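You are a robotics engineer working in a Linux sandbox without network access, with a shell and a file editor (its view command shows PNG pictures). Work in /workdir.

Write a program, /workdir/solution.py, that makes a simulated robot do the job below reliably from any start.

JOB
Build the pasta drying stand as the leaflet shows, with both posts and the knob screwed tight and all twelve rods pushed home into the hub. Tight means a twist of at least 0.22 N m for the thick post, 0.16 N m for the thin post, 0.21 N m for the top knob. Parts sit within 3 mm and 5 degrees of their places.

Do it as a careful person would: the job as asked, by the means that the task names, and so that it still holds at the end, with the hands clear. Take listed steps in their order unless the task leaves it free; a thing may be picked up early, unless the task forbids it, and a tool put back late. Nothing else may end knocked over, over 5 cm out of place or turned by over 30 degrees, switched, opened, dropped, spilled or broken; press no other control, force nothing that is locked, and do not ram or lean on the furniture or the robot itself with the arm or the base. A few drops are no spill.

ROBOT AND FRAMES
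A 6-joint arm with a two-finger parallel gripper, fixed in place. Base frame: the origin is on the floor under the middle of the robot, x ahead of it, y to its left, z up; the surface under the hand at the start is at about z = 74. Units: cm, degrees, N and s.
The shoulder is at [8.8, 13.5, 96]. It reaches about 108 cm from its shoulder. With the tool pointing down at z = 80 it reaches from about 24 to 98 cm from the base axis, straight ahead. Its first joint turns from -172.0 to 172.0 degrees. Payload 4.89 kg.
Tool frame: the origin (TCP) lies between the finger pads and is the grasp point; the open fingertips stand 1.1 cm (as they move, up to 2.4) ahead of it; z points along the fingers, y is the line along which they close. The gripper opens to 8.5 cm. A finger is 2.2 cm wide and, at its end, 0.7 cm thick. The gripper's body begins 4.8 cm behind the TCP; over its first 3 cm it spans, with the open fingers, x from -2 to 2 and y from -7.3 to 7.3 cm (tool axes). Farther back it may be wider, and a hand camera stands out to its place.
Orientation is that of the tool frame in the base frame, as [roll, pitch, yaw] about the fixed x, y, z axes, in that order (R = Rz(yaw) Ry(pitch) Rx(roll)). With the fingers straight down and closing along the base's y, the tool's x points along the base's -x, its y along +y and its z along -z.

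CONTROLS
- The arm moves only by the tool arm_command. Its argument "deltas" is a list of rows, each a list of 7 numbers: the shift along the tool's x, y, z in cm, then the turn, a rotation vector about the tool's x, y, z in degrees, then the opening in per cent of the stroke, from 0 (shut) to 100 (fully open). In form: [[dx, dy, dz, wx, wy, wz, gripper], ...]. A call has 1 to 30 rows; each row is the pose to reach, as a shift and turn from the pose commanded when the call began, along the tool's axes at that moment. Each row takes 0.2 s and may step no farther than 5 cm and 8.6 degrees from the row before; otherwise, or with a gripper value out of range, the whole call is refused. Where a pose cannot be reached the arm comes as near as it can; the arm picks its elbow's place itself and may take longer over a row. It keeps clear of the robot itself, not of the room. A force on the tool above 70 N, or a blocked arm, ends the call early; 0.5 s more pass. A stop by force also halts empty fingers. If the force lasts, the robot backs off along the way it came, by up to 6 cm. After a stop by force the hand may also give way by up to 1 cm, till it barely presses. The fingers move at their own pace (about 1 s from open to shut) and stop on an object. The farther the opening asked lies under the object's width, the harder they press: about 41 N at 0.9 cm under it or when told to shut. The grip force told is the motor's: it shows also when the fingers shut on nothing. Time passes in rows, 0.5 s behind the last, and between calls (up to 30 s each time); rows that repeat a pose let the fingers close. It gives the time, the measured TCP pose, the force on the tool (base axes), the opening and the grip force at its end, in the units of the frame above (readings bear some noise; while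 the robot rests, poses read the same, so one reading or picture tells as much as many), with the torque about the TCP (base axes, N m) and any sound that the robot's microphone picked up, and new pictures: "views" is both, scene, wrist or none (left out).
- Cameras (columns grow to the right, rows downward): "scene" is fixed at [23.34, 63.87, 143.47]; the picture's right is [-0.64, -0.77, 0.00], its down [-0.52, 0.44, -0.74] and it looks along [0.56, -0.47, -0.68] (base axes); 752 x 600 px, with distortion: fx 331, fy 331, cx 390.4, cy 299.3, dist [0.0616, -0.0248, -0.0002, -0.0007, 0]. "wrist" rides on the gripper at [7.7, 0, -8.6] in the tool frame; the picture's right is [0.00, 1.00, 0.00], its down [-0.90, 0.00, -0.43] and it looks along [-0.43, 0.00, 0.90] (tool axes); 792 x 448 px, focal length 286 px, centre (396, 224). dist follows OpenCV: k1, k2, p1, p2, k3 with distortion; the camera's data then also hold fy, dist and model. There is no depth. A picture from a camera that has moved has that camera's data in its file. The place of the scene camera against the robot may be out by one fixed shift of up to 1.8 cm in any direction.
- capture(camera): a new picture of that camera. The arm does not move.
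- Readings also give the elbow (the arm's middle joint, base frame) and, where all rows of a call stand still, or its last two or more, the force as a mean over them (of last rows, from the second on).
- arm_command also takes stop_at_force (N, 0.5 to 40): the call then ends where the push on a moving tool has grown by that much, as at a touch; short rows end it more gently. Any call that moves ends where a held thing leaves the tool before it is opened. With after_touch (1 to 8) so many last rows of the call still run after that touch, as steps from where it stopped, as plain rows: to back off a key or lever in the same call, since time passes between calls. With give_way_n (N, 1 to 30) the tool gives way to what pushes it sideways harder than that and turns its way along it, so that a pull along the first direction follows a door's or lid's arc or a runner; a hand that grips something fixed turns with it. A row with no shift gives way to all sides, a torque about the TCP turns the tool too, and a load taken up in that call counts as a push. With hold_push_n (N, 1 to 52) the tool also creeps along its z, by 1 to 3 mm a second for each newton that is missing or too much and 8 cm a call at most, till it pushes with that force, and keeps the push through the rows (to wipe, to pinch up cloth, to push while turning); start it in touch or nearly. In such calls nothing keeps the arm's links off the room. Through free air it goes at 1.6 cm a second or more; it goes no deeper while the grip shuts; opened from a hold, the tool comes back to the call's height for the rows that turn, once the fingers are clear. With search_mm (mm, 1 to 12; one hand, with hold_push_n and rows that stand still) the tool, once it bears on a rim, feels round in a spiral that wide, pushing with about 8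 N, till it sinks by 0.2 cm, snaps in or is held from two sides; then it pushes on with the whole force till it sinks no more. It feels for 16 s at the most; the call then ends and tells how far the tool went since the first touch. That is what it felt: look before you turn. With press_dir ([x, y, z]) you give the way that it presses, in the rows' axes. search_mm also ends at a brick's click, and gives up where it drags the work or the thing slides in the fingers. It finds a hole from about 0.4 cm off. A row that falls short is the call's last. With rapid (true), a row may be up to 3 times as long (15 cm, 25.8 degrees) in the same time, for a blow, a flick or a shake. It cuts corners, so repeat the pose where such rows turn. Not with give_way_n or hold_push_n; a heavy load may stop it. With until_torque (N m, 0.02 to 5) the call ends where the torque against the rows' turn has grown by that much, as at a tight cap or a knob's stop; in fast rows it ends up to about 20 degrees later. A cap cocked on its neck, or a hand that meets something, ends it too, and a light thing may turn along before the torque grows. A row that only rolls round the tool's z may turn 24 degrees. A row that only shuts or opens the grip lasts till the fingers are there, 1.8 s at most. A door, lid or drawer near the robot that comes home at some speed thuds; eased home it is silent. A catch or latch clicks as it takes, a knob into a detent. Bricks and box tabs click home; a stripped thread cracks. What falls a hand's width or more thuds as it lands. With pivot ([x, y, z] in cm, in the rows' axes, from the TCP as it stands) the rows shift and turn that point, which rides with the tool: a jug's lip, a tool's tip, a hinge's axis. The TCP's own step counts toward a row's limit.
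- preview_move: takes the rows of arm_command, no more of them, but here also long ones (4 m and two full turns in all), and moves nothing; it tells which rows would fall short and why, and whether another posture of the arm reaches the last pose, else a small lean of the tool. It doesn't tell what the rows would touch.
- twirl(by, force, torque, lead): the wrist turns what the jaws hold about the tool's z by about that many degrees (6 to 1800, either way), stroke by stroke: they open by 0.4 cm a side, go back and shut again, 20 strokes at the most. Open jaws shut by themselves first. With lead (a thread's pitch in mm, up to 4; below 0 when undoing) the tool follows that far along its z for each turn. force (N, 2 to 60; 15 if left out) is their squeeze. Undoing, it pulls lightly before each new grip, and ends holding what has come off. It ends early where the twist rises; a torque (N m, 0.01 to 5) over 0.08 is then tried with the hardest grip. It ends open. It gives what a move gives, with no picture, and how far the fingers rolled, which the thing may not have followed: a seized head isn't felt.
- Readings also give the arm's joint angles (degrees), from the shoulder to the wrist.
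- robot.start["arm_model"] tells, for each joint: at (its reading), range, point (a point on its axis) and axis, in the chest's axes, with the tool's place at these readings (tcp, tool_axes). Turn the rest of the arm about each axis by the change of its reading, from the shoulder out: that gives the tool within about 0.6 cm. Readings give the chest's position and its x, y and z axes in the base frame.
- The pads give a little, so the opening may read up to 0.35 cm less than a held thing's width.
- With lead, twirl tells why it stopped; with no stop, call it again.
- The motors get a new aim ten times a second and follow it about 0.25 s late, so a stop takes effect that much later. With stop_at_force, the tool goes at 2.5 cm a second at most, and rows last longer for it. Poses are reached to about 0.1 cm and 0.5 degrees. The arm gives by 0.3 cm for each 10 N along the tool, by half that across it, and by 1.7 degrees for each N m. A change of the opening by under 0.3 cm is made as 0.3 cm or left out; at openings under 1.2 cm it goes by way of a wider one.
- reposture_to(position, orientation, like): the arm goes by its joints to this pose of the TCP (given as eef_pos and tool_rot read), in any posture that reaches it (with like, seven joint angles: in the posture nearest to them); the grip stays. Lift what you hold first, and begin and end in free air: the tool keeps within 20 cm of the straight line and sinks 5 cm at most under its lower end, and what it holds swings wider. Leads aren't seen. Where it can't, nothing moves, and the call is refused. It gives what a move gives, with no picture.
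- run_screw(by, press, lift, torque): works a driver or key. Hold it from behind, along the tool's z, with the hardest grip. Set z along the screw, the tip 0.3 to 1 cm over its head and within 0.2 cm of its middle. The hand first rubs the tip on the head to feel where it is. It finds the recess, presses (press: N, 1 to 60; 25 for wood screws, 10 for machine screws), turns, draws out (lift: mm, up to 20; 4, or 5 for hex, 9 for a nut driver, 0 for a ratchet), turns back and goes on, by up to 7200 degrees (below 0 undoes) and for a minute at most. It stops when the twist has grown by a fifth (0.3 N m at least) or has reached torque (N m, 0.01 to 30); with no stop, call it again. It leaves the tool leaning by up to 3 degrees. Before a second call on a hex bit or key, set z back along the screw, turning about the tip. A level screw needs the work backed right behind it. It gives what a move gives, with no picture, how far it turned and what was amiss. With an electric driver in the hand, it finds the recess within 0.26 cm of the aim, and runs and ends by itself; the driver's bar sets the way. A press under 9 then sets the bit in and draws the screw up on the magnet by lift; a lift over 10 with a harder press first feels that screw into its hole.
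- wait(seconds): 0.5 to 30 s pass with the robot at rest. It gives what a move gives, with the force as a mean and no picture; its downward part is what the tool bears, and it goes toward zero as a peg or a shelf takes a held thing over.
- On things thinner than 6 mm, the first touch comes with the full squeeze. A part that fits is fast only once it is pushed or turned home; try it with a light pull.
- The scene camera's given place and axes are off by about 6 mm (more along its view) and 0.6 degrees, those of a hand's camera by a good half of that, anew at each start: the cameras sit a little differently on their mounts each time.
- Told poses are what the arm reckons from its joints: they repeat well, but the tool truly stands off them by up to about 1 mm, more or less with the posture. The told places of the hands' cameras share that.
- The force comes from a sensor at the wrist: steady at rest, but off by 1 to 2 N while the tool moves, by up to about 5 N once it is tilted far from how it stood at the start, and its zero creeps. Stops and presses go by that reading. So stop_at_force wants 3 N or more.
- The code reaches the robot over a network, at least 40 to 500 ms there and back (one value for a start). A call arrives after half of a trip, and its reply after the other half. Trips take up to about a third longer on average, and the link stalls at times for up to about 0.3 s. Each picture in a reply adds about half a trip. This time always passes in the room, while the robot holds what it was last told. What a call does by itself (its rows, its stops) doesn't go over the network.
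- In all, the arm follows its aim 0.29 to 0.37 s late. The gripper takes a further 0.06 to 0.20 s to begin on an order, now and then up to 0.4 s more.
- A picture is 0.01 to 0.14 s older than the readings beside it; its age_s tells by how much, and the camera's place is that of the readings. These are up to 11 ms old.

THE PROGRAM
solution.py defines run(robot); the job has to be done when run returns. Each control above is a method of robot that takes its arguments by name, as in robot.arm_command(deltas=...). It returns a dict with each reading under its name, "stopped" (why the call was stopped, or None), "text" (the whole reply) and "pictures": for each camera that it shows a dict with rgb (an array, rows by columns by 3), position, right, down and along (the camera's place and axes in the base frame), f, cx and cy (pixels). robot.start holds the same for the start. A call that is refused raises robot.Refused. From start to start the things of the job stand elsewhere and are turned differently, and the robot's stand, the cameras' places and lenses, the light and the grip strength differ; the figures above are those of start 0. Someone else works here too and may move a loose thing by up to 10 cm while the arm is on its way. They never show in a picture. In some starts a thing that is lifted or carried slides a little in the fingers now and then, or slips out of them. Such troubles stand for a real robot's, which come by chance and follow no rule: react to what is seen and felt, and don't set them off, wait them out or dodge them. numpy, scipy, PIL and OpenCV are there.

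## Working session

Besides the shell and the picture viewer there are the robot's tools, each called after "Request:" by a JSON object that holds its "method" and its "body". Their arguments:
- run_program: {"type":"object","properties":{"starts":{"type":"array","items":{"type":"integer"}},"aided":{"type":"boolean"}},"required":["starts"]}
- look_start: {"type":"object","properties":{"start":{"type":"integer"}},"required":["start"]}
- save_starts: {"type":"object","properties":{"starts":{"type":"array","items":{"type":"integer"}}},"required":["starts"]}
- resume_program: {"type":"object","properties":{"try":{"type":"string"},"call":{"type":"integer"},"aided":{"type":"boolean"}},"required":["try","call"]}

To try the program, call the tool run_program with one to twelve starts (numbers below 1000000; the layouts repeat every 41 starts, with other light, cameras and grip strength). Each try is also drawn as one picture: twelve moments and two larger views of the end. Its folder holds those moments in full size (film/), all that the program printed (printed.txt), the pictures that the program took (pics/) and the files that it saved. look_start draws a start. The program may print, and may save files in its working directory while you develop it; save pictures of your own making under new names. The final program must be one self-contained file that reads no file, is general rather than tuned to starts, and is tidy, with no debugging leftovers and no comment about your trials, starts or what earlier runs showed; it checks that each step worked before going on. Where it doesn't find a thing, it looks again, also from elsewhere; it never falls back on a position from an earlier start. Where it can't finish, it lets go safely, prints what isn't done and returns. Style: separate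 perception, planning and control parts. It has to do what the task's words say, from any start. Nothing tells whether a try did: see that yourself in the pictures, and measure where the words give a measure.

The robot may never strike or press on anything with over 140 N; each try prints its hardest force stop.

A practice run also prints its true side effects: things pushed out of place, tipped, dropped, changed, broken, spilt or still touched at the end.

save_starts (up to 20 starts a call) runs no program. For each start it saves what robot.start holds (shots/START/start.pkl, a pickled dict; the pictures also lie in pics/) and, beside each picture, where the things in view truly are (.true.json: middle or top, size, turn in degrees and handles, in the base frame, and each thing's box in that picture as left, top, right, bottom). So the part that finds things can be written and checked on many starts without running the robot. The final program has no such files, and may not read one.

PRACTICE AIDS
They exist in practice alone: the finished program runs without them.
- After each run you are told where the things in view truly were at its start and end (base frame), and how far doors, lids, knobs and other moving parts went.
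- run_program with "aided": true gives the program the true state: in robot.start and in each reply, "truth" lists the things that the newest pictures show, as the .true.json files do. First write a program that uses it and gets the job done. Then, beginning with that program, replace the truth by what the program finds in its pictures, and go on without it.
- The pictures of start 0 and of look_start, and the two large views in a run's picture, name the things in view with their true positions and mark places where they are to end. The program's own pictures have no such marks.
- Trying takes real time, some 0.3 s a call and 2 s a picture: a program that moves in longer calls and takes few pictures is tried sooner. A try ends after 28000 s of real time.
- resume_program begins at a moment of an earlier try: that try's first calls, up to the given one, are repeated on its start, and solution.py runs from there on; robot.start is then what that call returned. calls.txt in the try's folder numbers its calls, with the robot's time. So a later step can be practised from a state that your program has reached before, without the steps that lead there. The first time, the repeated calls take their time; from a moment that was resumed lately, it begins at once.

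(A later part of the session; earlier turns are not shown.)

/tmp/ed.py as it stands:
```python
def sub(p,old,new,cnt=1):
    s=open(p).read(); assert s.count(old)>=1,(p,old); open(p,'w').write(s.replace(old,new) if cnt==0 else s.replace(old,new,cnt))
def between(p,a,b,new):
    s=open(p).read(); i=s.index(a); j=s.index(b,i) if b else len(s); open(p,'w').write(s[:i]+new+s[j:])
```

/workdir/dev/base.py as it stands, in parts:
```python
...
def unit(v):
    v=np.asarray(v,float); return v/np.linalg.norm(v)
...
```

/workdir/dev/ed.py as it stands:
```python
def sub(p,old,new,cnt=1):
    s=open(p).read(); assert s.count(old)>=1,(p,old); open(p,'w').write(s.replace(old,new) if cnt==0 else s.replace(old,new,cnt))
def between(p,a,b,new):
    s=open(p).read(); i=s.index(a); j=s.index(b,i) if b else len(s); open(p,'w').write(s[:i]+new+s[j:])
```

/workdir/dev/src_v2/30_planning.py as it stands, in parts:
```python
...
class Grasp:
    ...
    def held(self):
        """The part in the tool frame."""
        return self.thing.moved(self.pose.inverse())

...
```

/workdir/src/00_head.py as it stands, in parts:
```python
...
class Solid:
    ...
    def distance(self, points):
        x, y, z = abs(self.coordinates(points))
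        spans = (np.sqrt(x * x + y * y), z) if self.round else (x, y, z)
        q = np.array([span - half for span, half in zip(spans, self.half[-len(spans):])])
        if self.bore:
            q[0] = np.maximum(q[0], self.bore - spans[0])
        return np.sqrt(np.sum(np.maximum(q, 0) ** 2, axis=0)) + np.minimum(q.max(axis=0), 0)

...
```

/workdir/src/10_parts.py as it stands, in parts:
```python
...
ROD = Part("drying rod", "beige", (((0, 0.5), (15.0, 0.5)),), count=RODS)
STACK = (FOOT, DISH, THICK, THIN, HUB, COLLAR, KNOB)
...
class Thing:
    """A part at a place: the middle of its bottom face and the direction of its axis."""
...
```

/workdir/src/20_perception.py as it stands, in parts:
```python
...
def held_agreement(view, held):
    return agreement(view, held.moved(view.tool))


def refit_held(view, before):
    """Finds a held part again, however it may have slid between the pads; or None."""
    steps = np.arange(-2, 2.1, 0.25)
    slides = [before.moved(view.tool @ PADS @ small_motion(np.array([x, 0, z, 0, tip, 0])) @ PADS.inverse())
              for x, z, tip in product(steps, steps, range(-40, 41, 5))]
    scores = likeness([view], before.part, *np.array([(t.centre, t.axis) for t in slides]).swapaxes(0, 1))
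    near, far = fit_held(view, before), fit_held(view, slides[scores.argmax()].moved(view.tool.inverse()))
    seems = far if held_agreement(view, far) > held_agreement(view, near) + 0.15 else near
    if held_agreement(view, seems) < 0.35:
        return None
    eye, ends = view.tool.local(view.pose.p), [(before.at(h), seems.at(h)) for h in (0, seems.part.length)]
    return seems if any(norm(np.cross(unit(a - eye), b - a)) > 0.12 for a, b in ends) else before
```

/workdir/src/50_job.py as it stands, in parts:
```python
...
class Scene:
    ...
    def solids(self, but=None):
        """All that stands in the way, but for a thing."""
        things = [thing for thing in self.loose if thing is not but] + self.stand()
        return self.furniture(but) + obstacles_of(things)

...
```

Request:
{"method": "run_program", "body": {"starts": [30,26,28,23,14]}}

```text
start 30: the program ran to its end; ended at 651 s after 283 calls; force stops 0; side effects: none; picture: runs/052_start30/film.png
truly, at the start (base frame, cm): marble foot middle [69.5, -19.1, 76.2], turned 45.0 degrees; flour dish middle [110.2, -12.7, 75.2], turned 50.0 degrees; rod hub middle [68.4, -65.4, 75.8], turned 122.0 degrees; brass collar middle [101.6, -27.6, 74.5], turned -155.0 degrees; drying rod middle [97.0, 11.4, 76.1], turned -48.0 degrees; drying rod middle [94.6, 9.2, 76.1], turned -48.0 degrees; drying rod middle [92.2, 7.1, 76.1], turned -48.0 degrees; drying rod middle [89.9, 4.9, 76.1], turned -48.0 degrees; drying rod middle [87.5, 2.8, 76.1], turned -48.0 degrees; drying rod middle [85.1, 0.6, 76.1], turned -48.0 degrees; drying rod middle [46.6, -34.8, 76.1], turned -6.0 degrees; drying rod middle [46.3, -38.0, 76.1], turned -6.0 degrees; drying rod middle [45.9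, -41.2, 76.1], turned -6.0 degrees; drying rod middle [45.6, -44.4, 76.1], turned -6.0 degrees; drying rod middle [45.3, -47.6, 76.1], turned -6.0 degrees; drying rod middle [45.0, -50.8, 76.1], turned -6.0 degrees
truly, at the end (base frame, cm): marble foot middle [69.5, -19.1, 76.2], turned 45.0 degrees; flour dish middle [69.5, -19.1, 77.4], turned 34.0 degrees; rod hub middle [69.4, -19.1, 95.9], turned 137.0 degrees; brass collar middle [68.7, -16.4, 97.6], turned -140.0 degrees; drying rod middle [97.0, 11.4, 76.1], turned -48.0 degrees; drying rod middle [94.6, 9.2, 76.1], turned -48.0 degrees; drying rod middle [92.2, 7.1, 76.1], turned -48.0 degrees; drying rod middle [89.9, 4.9, 76.1], turned -48.0 degrees; drying rod middle [87.5, 2.8, 76.1], turned -48.0 degrees; drying rod middle [85.1, 0.6, 76.1], turned -48.0 degrees; drying rod middle [46.6, -34.8, 76.1], turned -6.0 degrees; drying rod middle [46.3, -38.0, 76.1], turned -6.0 degrees; drying rod middle [45.9, -41.2, 76.1], turned -6.0 degrees; drying rod middle [45.6, -44.4, 76.1], turned -6.0 degrees; drying rod middle [45.3, -47.6, 76.1], turned -6.0 degrees; drying rod middle [45.0, -50.8, 76.1], turned -6.0 degrees
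Trying again: the thick post is not between the fingers.
The thick post is tight at 0.31 N m.
The thin post is tight at 0.23 N m.
stood on rim [65.79,-52.89,75.4] [-0.5,-0.87,0.]
Trying again: the brass collar is not on the stand.
Not finished (the brass collar was not found). Left to do: brass collar not on, top knob not on, 12 rods not home.

start 26: the program ran to its end; ended at 518 s after 202 calls; force stops 0; side effects: none; picture: runs/052_start26/film.png
truly, at the start (base frame, cm): marble foot middle [69.0, -29.9, 76.2], turned -55.0 degrees; flour dish middle [99.9, -8.8, 75.2], turned -57.0 degrees; rod hub middle [71.2, -58.0, 75.8], turned 126.0 degrees; brass collar middle [61.4, -13.3, 74.5], turned -157.0 degrees; drying rod middle [89.1, 6.8, 76.1], turned -52.0 degrees; drying rod middle [86.6, 4.8, 76.1], turned -52.0 degrees; drying rod middle [84.0, 2.9, 76.1], turned -52.0 degrees; drying rod middle [81.5, 0.9, 76.1], turned -52.0 degrees; drying rod middle [79.0, -1.1, 76.1], turned -52.0 degrees; drying rod middle [76.5, -3.1, 76.1], turned -52.0 degrees; drying rod middle [45.1, -35.3, 76.1], turned -51.0 degrees; drying rod middle [42.6, -37.3, 76.1], turned -51.0 degrees; drying rod middle [40.1, -39.3, 76.1], turned -51.0 degrees; drying rod middle [37.6, -41.3, 76.1], turned -51.0 degrees; drying rod middle [35.1, -43.3, 76.1], turned -51.0 degrees; drying rod middle [32.6, -45.3, 76.1], turned -51.0 degrees
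truly, at the end (base frame, cm): marble foot middle [69.0, -29.9, 76.2], turned -55.0 degrees; flour dish middle [69.0, -29.9, 77.4], turned -81.0 degrees; rod hub middle [69.1, -29.9, 95.9], turned 141.0 degrees; brass collar middle [69.0, -29.9, 98.2], turned -2.0 degrees; drying rod middle [89.1, 6.8, 76.1], turned -52.0 degrees; drying rod middle [86.6, 4.8, 76.1], turned -52.0 degrees; drying rod middle [84.0, 2.9, 76.1], turned -52.0 degrees; drying rod middle [81.5, 0.9, 76.1], turned -52.0 degrees; drying rod middle [79.0, -1.1, 76.1], turned -52.0 degrees; drying rod middle [76.5, -3.1, 76.1], turned -52.0 degrees; drying rod middle [45.1, -35.3, 76.1], turned -51.0 degrees; drying rod middle [42.6, -37.3, 76.1], turned -51.0 degrees; drying rod middle [40.1, -39.3, 76.1], turned -51.0 degrees; drying rod middle [37.6, -41.3, 76.1], turned -51.0 degrees; drying rod middle [35.1, -43.3, 76.1], turned -51.0 degrees; drying rod middle [32.6, -45.3, 76.1], turned -51.0 degrees
The thick post is tight at 0.40 N m.
The thin post is tight at 0.23 N m.
stood on rim [42.81,-64.74,75.4] [0.5,0.87,0.]
Not finished (practice ends). Left to do: top knob not on, 12 rods not home.

start 28: the program ran to its end; ended at 483 s after 218 calls; force stops 0; side effects: none; picture: runs/052_start28/film.png
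truly, at the start (base frame, cm): marble foot middle [73.1, -40.2, 76.2], turned -75.0 degrees; flour dish middle [98.0, -16.3, 75.2], turned -128.0 degrees; rod hub middle [50.8, -68.7, 75.8], turned 43.0 degrees; brass collar middle [109.8, -9.2, 74.5], turned 67.0 degrees; drying rod middle [83.7, -2.6, 76.1], turned -47.0 degrees; drying rod middle [81.4, -4.8, 76.1], turned -47.0 degrees; drying rod middle [79.1, -7.0, 76.1], turned -47.0 degrees; drying rod middle [76.8, -9.2, 76.1], turned -47.0 degrees; drying rod middle [74.4, -11.4, 76.1], turned -47.0 degrees; drying rod middle [72.1, -13.6, 76.1], turned -47.0 degrees; drying rod middle [49.2, -47.2, 76.1], turned -67.0 degrees; drying rod middle [46.3, -48.5, 76.1], turned -67.0 degrees; drying rod middle [43.3, -49.7, 76.1], turned -67.0 degrees; drying rod middle [40.3, -50.9, 76.1], turned -67.0 degrees; drying rod middle [37.4, -52.2, 76.1], turned -67.0 degrees; drying rod middle [34.4, -53.4, 76.1], turned -67.0 degrees
truly, at the end (base frame, cm): marble foot middle [73.0, -40.2, 76.2], turned -75.0 degrees; flour dish middle [73.0, -40.2, 77.4], turned -150.0 degrees; rod hub middle [73.0, -40.3, 95.9], turned 63.0 degrees; brass collar middle [72.9, -40.2, 98.2], turned 67.0 degrees; drying rod middle [83.7, -2.6, 76.1], turned -47.0 degrees; drying rod middle [81.4, -4.8, 76.1], turned -47.0 degrees; drying rod middle [79.1, -7.0, 76.1], turned -47.0 degrees; drying rod middle [76.8, -9.2, 76.1], turned -47.0 degrees; drying rod middle [74.4, -11.4, 76.1], turned -47.0 degrees; drying rod middle [72.1, -13.6, 76.1], turned -47.0 degrees; drying rod middle [49.2, -47.2, 76.1], turned -67.0 degrees; drying rod middle [46.3, -48.5, 76.1], turned -67.0 degrees; drying rod middle [43.3, -49.7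, 76.1], turned -67.0 degrees; drying rod middle [40.3, -50.9, 76.1], turned -67.0 degrees; drying rod middle [37.4, -52.2, 76.1], turned -67.0 degrees; drying rod middle [34.4, -53.4, 76.1], turned -67.0 degrees
The thick post is tight at 0.38 N m.
The thin post is tight at 0.34 N m.
stood on rim [41.96,-74.78,75.4] [-0.87,-0.5,0.]
Not finished (practice ends). Left to do: top knob not on, 12 rods not home.

start 23: the program ran to its end; ended at 542 s after 219 calls; force stops 0; side effects: none; picture: runs/052_start23/film.png
truly, at the start (base frame, cm): marble foot middle [64.7, -21.7, 76.2], turned 174.0 degrees; flour dish middle [93.4, -14.9, 75.2], turned 45.0 degrees; rod hub middle [20.8, -55.4, 75.8], turned 155.0 degrees; brass collar middle [102.2, -5.0, 74.5], turned 177.0 degrees; drying rod middle [83.6, 9.0, 76.1], turned -31.0 degrees; drying rod middle [81.9, 6.3, 76.1], turned -31.0 degrees; drying rod middle [80.3, 3.5, 76.1], turned -31.0 degrees; drying rod middle [78.6, 0.8, 76.1], turned -31.0 degrees; drying rod middle [77.0, -2.0, 76.1], turned -31.0 degrees; drying rod middle [75.4, -4.7, 76.1], turned -31.0 degrees; drying rod middle [46.5, -40.5, 76.1], turned -21.0 degrees; drying rod middle [45.4, -43.5, 76.1], turned -21.0 degrees; drying rod middle [44.3, -46.5, 76.1], turned -21.0 degrees; drying rod middle [43.1, -49.5, 76.1], turned -21.0 degrees; drying rod middle [42.0, -52.5, 76.1], turned -21.0 degrees; drying rod middle [40.9, -55.5, 76.1], turned -21.0 degrees
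truly, at the end (base frame, cm): marble foot middle [64.8, -21.6, 76.2], turned 174.0 degrees; flour dish middle [64.8, -21.6, 77.4], turned 34.0 degrees; rod hub middle [64.7, -21.6, 95.9], turned -149.0 degrees; brass collar middle [64.8, -21.7, 98.2], turned 138.0 degrees; drying rod middle [83.6, 9.0, 76.1], turned -31.0 degrees; drying rod middle [81.9, 6.3, 76.1], turned -31.0 degrees; drying rod middle [80.3, 3.5, 76.1], turned -31.0 degrees; drying rod middle [78.6, 0.8, 76.1], turned -31.0 degrees; drying rod middle [77.0, -2.0, 76.1], turned -31.0 degrees; drying rod middle [75.4, -4.7, 76.1], turned -31.0 degrees; drying rod middle [46.5, -40.5, 76.1], turned -21.0 degrees; drying rod middle [45.4, -43.5, 76.1], turned -21.0 degrees; drying rod middle [44.3, -46.5, 76.1], turned -21.0 degrees; drying rod middle [43.1, -49.5, 76.1], turned -21.0 degrees; drying rod middle [42.0, -52.5, 76.1], turned -21.0 degrees; drying rod middle [40.9, -55.5, 76.1], turned -21.0 degrees
The thick post is tight at 0.33 N m.
The thin post is tight at 0.27 N m.
Trying again: the brass collar cannot reach its place as it is held.
Not finished (practice ends). Left to do: top knob not on, 12 rods not home.

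start 14: the program ran to its end; ended at 526 s after 218 calls; force stops 0; side effects: none; picture: runs/052_start14/film.png
truly, at the start (base frame, cm): marble foot middle [69.0, -24.5, 76.2], turned -36.0 degrees; flour dish middle [99.0, -15.0, 75.2], turned -147.0 degrees; rod hub middle [53.4, -65.9, 75.8], turned 155.0 degrees; brass collar middle [63.8, -5.9, 74.5], turned -61.0 degrees; drying rod middle [86.0, 17.5, 76.1], turned -54.0 degrees; drying rod middle [83.4, 15.7, 76.1], turned -54.0 degrees; drying rod middle [80.8, 13.8, 76.1], turned -54.0 degrees; drying rod middle [78.2, 11.9, 76.1], turned -54.0 degrees; drying rod middle [75.6, 10.0, 76.1], turned -54.0 degrees; drying rod middle [73.0, 8.1, 76.1], turned -54.0 degrees; drying rod middle [45.4, -21.8, 76.1], turned -52.0 degrees; drying rod middle [42.9, -23.8, 76.1], turned -52.0 degrees; drying rod middle [40.4, -25.8, 76.1], turned -52.0 degrees; drying rod middle [37.9, -27.7, 76.1], turned -52.0 degrees; drying rod middle [35.3, -29.7, 76.1], turned -52.0 degrees; drying rod middle [32.8, -31.7, 76.1], turned -52.0 degrees
truly, at the end (base frame, cm): marble foot middle [69.0, -24.5, 76.2], turned -36.0 degrees; flour dish middle [69.1, -24.4, 77.4], turned -168.0 degrees; rod hub middle [69.0, -24.6, 95.9], turned -175.0 degrees; brass collar middle [69.0, -24.5, 98.2], turned -75.0 degrees; drying rod middle [86.0, 17.5, 76.1], turned -54.0 degrees; drying rod middle [83.4, 15.7, 76.1], turned -54.0 degrees; drying rod middle [80.8, 13.8, 76.1], turned -54.0 degrees; drying rod middle [78.2, 11.9, 76.1], turned -54.0 degrees; drying rod middle [75.6, 10.0, 76.1], turned -54.0 degrees; drying rod middle [73.0, 8.1, 76.1], turned -54.0 degrees; drying rod middle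 [45.4, -21.8, 76.1], turned -52.0 degrees; drying rod middle [42.9, -23.8, 76.1], turned -52.0 degrees; drying rod middle [40.4, -25.8, 76.1], turned -52.0 degrees; drying rod middle [37.9, -27.7, 76.1], turned -52.0 degrees; drying rod middle [35.3, -29.7, 76.1], turned -52.0 degrees; drying rod middle [32.8, -31.7, 76.1], turned -52.0 degrees
The thick post is tight at 0.33 N m.
The thin post is tight at 0.29 N m.
Trying again: the brass collar cannot reach its place as it is held.
Not finished (practice ends). Left to do: top knob not on, 12 rods not home.
```

```bash
cd /workdir && awk '/>> put_on brass/{f=1} f' runs/052_start30/log.txt | grep -vE "fit (fit_loose|fit_fallen|fit_mounted)" | cut -c1-210 | head -48
```

```text
>> put_on brass collar
>> shift brass collar 
>> take brass collar 
 c172 t538 go/travel 26 [61.89,-59.65,82.95] e [-0.02,-0.03,0.] er [-0.1,0.,0.4] q7 44 F [0.7,0.1,-0.6] Tz 0.06 w 4.49 0.1  
 c173 t539 go/grip 2 [61.9,-59.65,82.95] e [-0.,-0.02,0.] er [0.,0.,0.2] q7 44 F [0.7,0.1,-0.8] Tz 0.06 w 4.49 0.0  
 look 54
  loose resight brass collar [66.09,-53.2,75.4] d [0.3,-0.31,-0.] ang 1.0 sup 0.62 agr 0.63
 c174 t541 take/travel 2 [62.79,-58.66,81.54] e [-0.03,-0.02,0.01] er [0.4,-0.,-0.1] q7 46 F [0.7,-0.4,-0.7] Tz 0.11 w 4.49 0.2  
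 c175 t545 take/feel 17 [65.35,-54.38,76.6] e [-0.02,0.02,0.02] er [0.,0.1,0.3] q7 49 F [0.8,-0.2,-0.5] Tz 0.1 w 4.49 0.0  
 look 55
  loose take brass collar [66.12,-53.15,75.4] d [0.03,0.04,-0.] ang 1.5 sup 0.53 agr 0.52
 c176 t547 take/grip 2 [65.34,-54.39,76.61] e [-0.03,0.01,0.03] er [0.,0.1,0.3] q7 49 F [0.6,0.,-0.4] Tz 0.09 w 2.6 36.6  
 look 56
  fit take brass collar [66.01,-53.08,75.4] d [-0.1,0.07,-0.] ang 0.8 sup 0.57
  fit fit_held brass collar [66.13,-52.91,75.04] d [0.12,0.18,-0.36] ang 5.4 sup 0.84
 c177 t549 pick/travel 3 [65.36,-54.39,79.59] e [-0.01,0.01,0.01] er [0.,-0.,0.3] q7 49 F [0.7,-0.1,-1.7] Tz 0.07 w 2.6 37.2  
 c178 t554 go/travel 21 [69.06,-17.93,103.51] e [-0.01,-0.03,0.04] er [-0.2,0.3,0.] q7 46 F [-1.1,-0.1,-1.2] Tz 0.09 w 2.6 36.6  
 look 57
>> check_load 
  fit fit_held brass collar [69.57,-19.54,101.78] d [0.05,-0.12,-0.04] ang 0.7 sup 0.83
  fit fit_held brass collar [70.37,-21.86,101.42] d [0.04,-0.16,0.02] ang 2.4 sup 0.72
  load [-1.07,-0.12,4.4] [-0.61,0.01,-0.79] agr 0.64 0.39 slid 2.68
 c179 t557 go/travel 6 [68.31,-15.76,104.38] e [-0.02,-0.04,0.03] er [-0.2,-0.1,-0.1] q7 49 F [-0.7,-0.3,-1.] Tz 0.03 w 2.6 36.7  
 look 58
>> check_load 
  load [-1.07,-0.12,4.4] [-0.61,0.01,-0.79] agr 0.64 0.39 slid 2.68
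  fit stand_in_place flour dish [69.39,-19.03,77.4] d [-0.01,0.04,-0.] ang 0.0 sup 1.00
 c180 t558 put_on/travel 2 [68.37,-15.66,103.84] e [0.05,0.06,-0.01] er [-0.1,-0.1,-0.] q7 49 F [-0.9,-0.4,-1.1] Tz 0.06 w 2.6 36.6  
 c181 t560 put_on/feel 6 [68.31,-15.73,102.65] e [-0.01,-0.01,0.] er [-0.1,-0.1,-0.] q7 49 F [-0.8,0.,-0.9] Tz 0.04 w 2.6 36.6  
 c182 t564 put_on/feel 13 [68.32,-15.76,100.05] e [-0.,-0.04,0.2] er [-0.1,-0.3,-0.] q7 49 F [-1.2,0.1,2.1] Tz 0.03 w 2.6 36.6  
 c183 t566 release/grip 2 [68.34,-15.76,99.86] e [0.02,-0.04,0.01] er [0.1,0.,-0.3] q7 49 F [-0.8,-0.2,-0.2] Tz 0.05 w 4.6 0.0  
 c184 t567 release/travel 3 [67.52,-13.44,103.07] e [0.03,-0.,0.04] er [0.1,0.,-0.3] q7 52 F [-0.7,-0.1,-1.1] Tz 0.01 w 4.6 0.0  
>> inspect brass collar
 c185 t570 go/travel 9 [66.53,-18.26,108.45] e [-0.07,-0.03,0.03] er [0.2,-0.2,0.3] q7 -13 F [-0.3,0.1,-0.4] Tz -0.03 w 4.6 0.0  
 c186 t571 go/grip 2 [66.53,-18.25,108.45] e [-0.05,-0.01,0.02] er [0.1,-0.1,0.3] q7 -13 F [-0.3,0.,-0.5] Tz -0.03 w 8.48 0.0  
 look 59
 c187 t574 go/travel 7 [66.75,-20.19,108.45] e [0.04,0.04,0.03] er [0.,-0.,0.1] q7 -60 F [0.1,0.1,-0.5] Tz -0.01 w 8.48 0.0  
 look 60
  seat brass collar [-0.02,0.1,-0.04] sup 0.00
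>> recover
 c188 t576 draw_back/travel 4 [64.76,-21.04,112.94] e [-0.02,0.01,-0.02] er [0.1,0.,0.1] q7 -62 F [0.2,0.1,-0.8] Tz -0.01 w 8.48 0.1  
>> put_on brass collar
>> seek brass collar
 c189 t579 go/travel 12 [50.54,22.69,116.02] e [-0.03,0.03,0.02] er [-0.1,-0.,0.2] q7 -15 F [-0.3,0.,-0.1] Tz -0.01 w 8.48 0.0  
 look 61
 c190 t582 go/travel 7 [55.97,-2.72,116.] e [0.04,-0.06,-0.] er [-0.,0.1,0.] q7 -16 F [-0.3,0.1,-0.1] Tz 0.0 w 8.48 0.0  
 look 62
 c191 t585 go/travel 7 [47.99,-27.29,116.04] e [0.08,-0.02,0.04] er [0.1,-0.1,-0.4] q7 -16 F [-0.1,0.3,-0.1] Tz -0.01 w 8.48 0.0  
```

```bash
cd /workdir && python3 - <<'E'
import sys; sys.path.insert(0,'dev')
from ed import *
P='src/20_perception.py'
sub(P,'''def refit_held(view, before):''','''def between_pads(held):
    """Whether a part, given in the tool frame, reaches in between the finger pads."""
    gap = np.array(list(product(np.linspace(-1.1, 1.1, 5), [0], np.linspace(-1, 2.3, 8))))
    return any(solid.distance(gap).min() < 0 for solid in held.solids())


def refit_held(view, before):''')
sub(P,'''    seems = far if held_agreement(view, far) > held_agreement(view, near) + 0.15 else near
''','''    seems = far if between_pads(far) and held_agreement(view, far) > held_agreement(view, near) + 0.15 else near
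''')
E
cd dev && python3 - <<'E'
from lib import *
P={p.name:p for p in (*STACK,ROD)}; n=0; big=0
for f in sorted(glob.glob('/workdir/runs/0[45]*/log.txt')):
    part=None
    for l in open(f):
        if l.startswith('>> take'): part=P[l[8:].strip()]
        if l.startswith('  load'):
            w=l.split(); t=Thing(part,np.array(eval(w[1])),unit(np.array(eval(w[2])))); n+=1; s=float(w[-1]); big+=s>0.3
            if not between_pads(t) or s>0.8: print(f.split('/')[-2],part.name,w[1],w[2],s,between_pads(t))
print(n,big)
E
```

```text
Traceback (most recent call last):
  File "<stdin>", line 6, in <module>
KeyError: 'thick post thick post'
```

```bash
cd /workdir; cat build.sh; wc -l src/*; ls dev; ls runs | tail -5
```

```text
#!/bin/bash
cd /workdir; cat src/[0-9]*.py > solution.py
if [ "$1" != final ]; then cat dev/hook.py >> solution.py; echo "_STOP='$1'" >> solution.py; fi
python3 -m py_compile solution.py
  149 src/00_head.py
  169 src/10_parts.py
  515 src/20_perception.py
  438 src/30_planning.py
  142 src/40_control.py
  765 src/50_job.py
 2178 total
a.png
b.png
base.py
cal0.py
cases.py
col.py
col2.py
dims.py
drop.py
dry.py
dry2.py
ed.py
edge.py
edgesum.py
endtest.py
exp_rod.py
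fing.py
fit0.py
geo.py
hook.py
lib.py
m0.png
m12.png
m16.png
m4.png
m8.png
mont.py
o.png
out.png
replay.py
rim.py
rods.py
run.py
slips.py
src_v1
src_v2
src_v3
src_v4
src_v5
src_v6
src_v7
src_v7a
src_v8
summ.py
t1.py
t10.py
t11.py
t12.py
t13.py
t14.py
t15.py
t2.py
t226.py
t3.py
t38.py
t4.py
t5.py
t6.py
t7.py
t8.py
t9.py
t_thick.py
t_thick2.py
t_thick3.py
tile.py
tq.py
v1.py
why.py
052_start14
052_start23
052_start26
052_start28
052_start30
```

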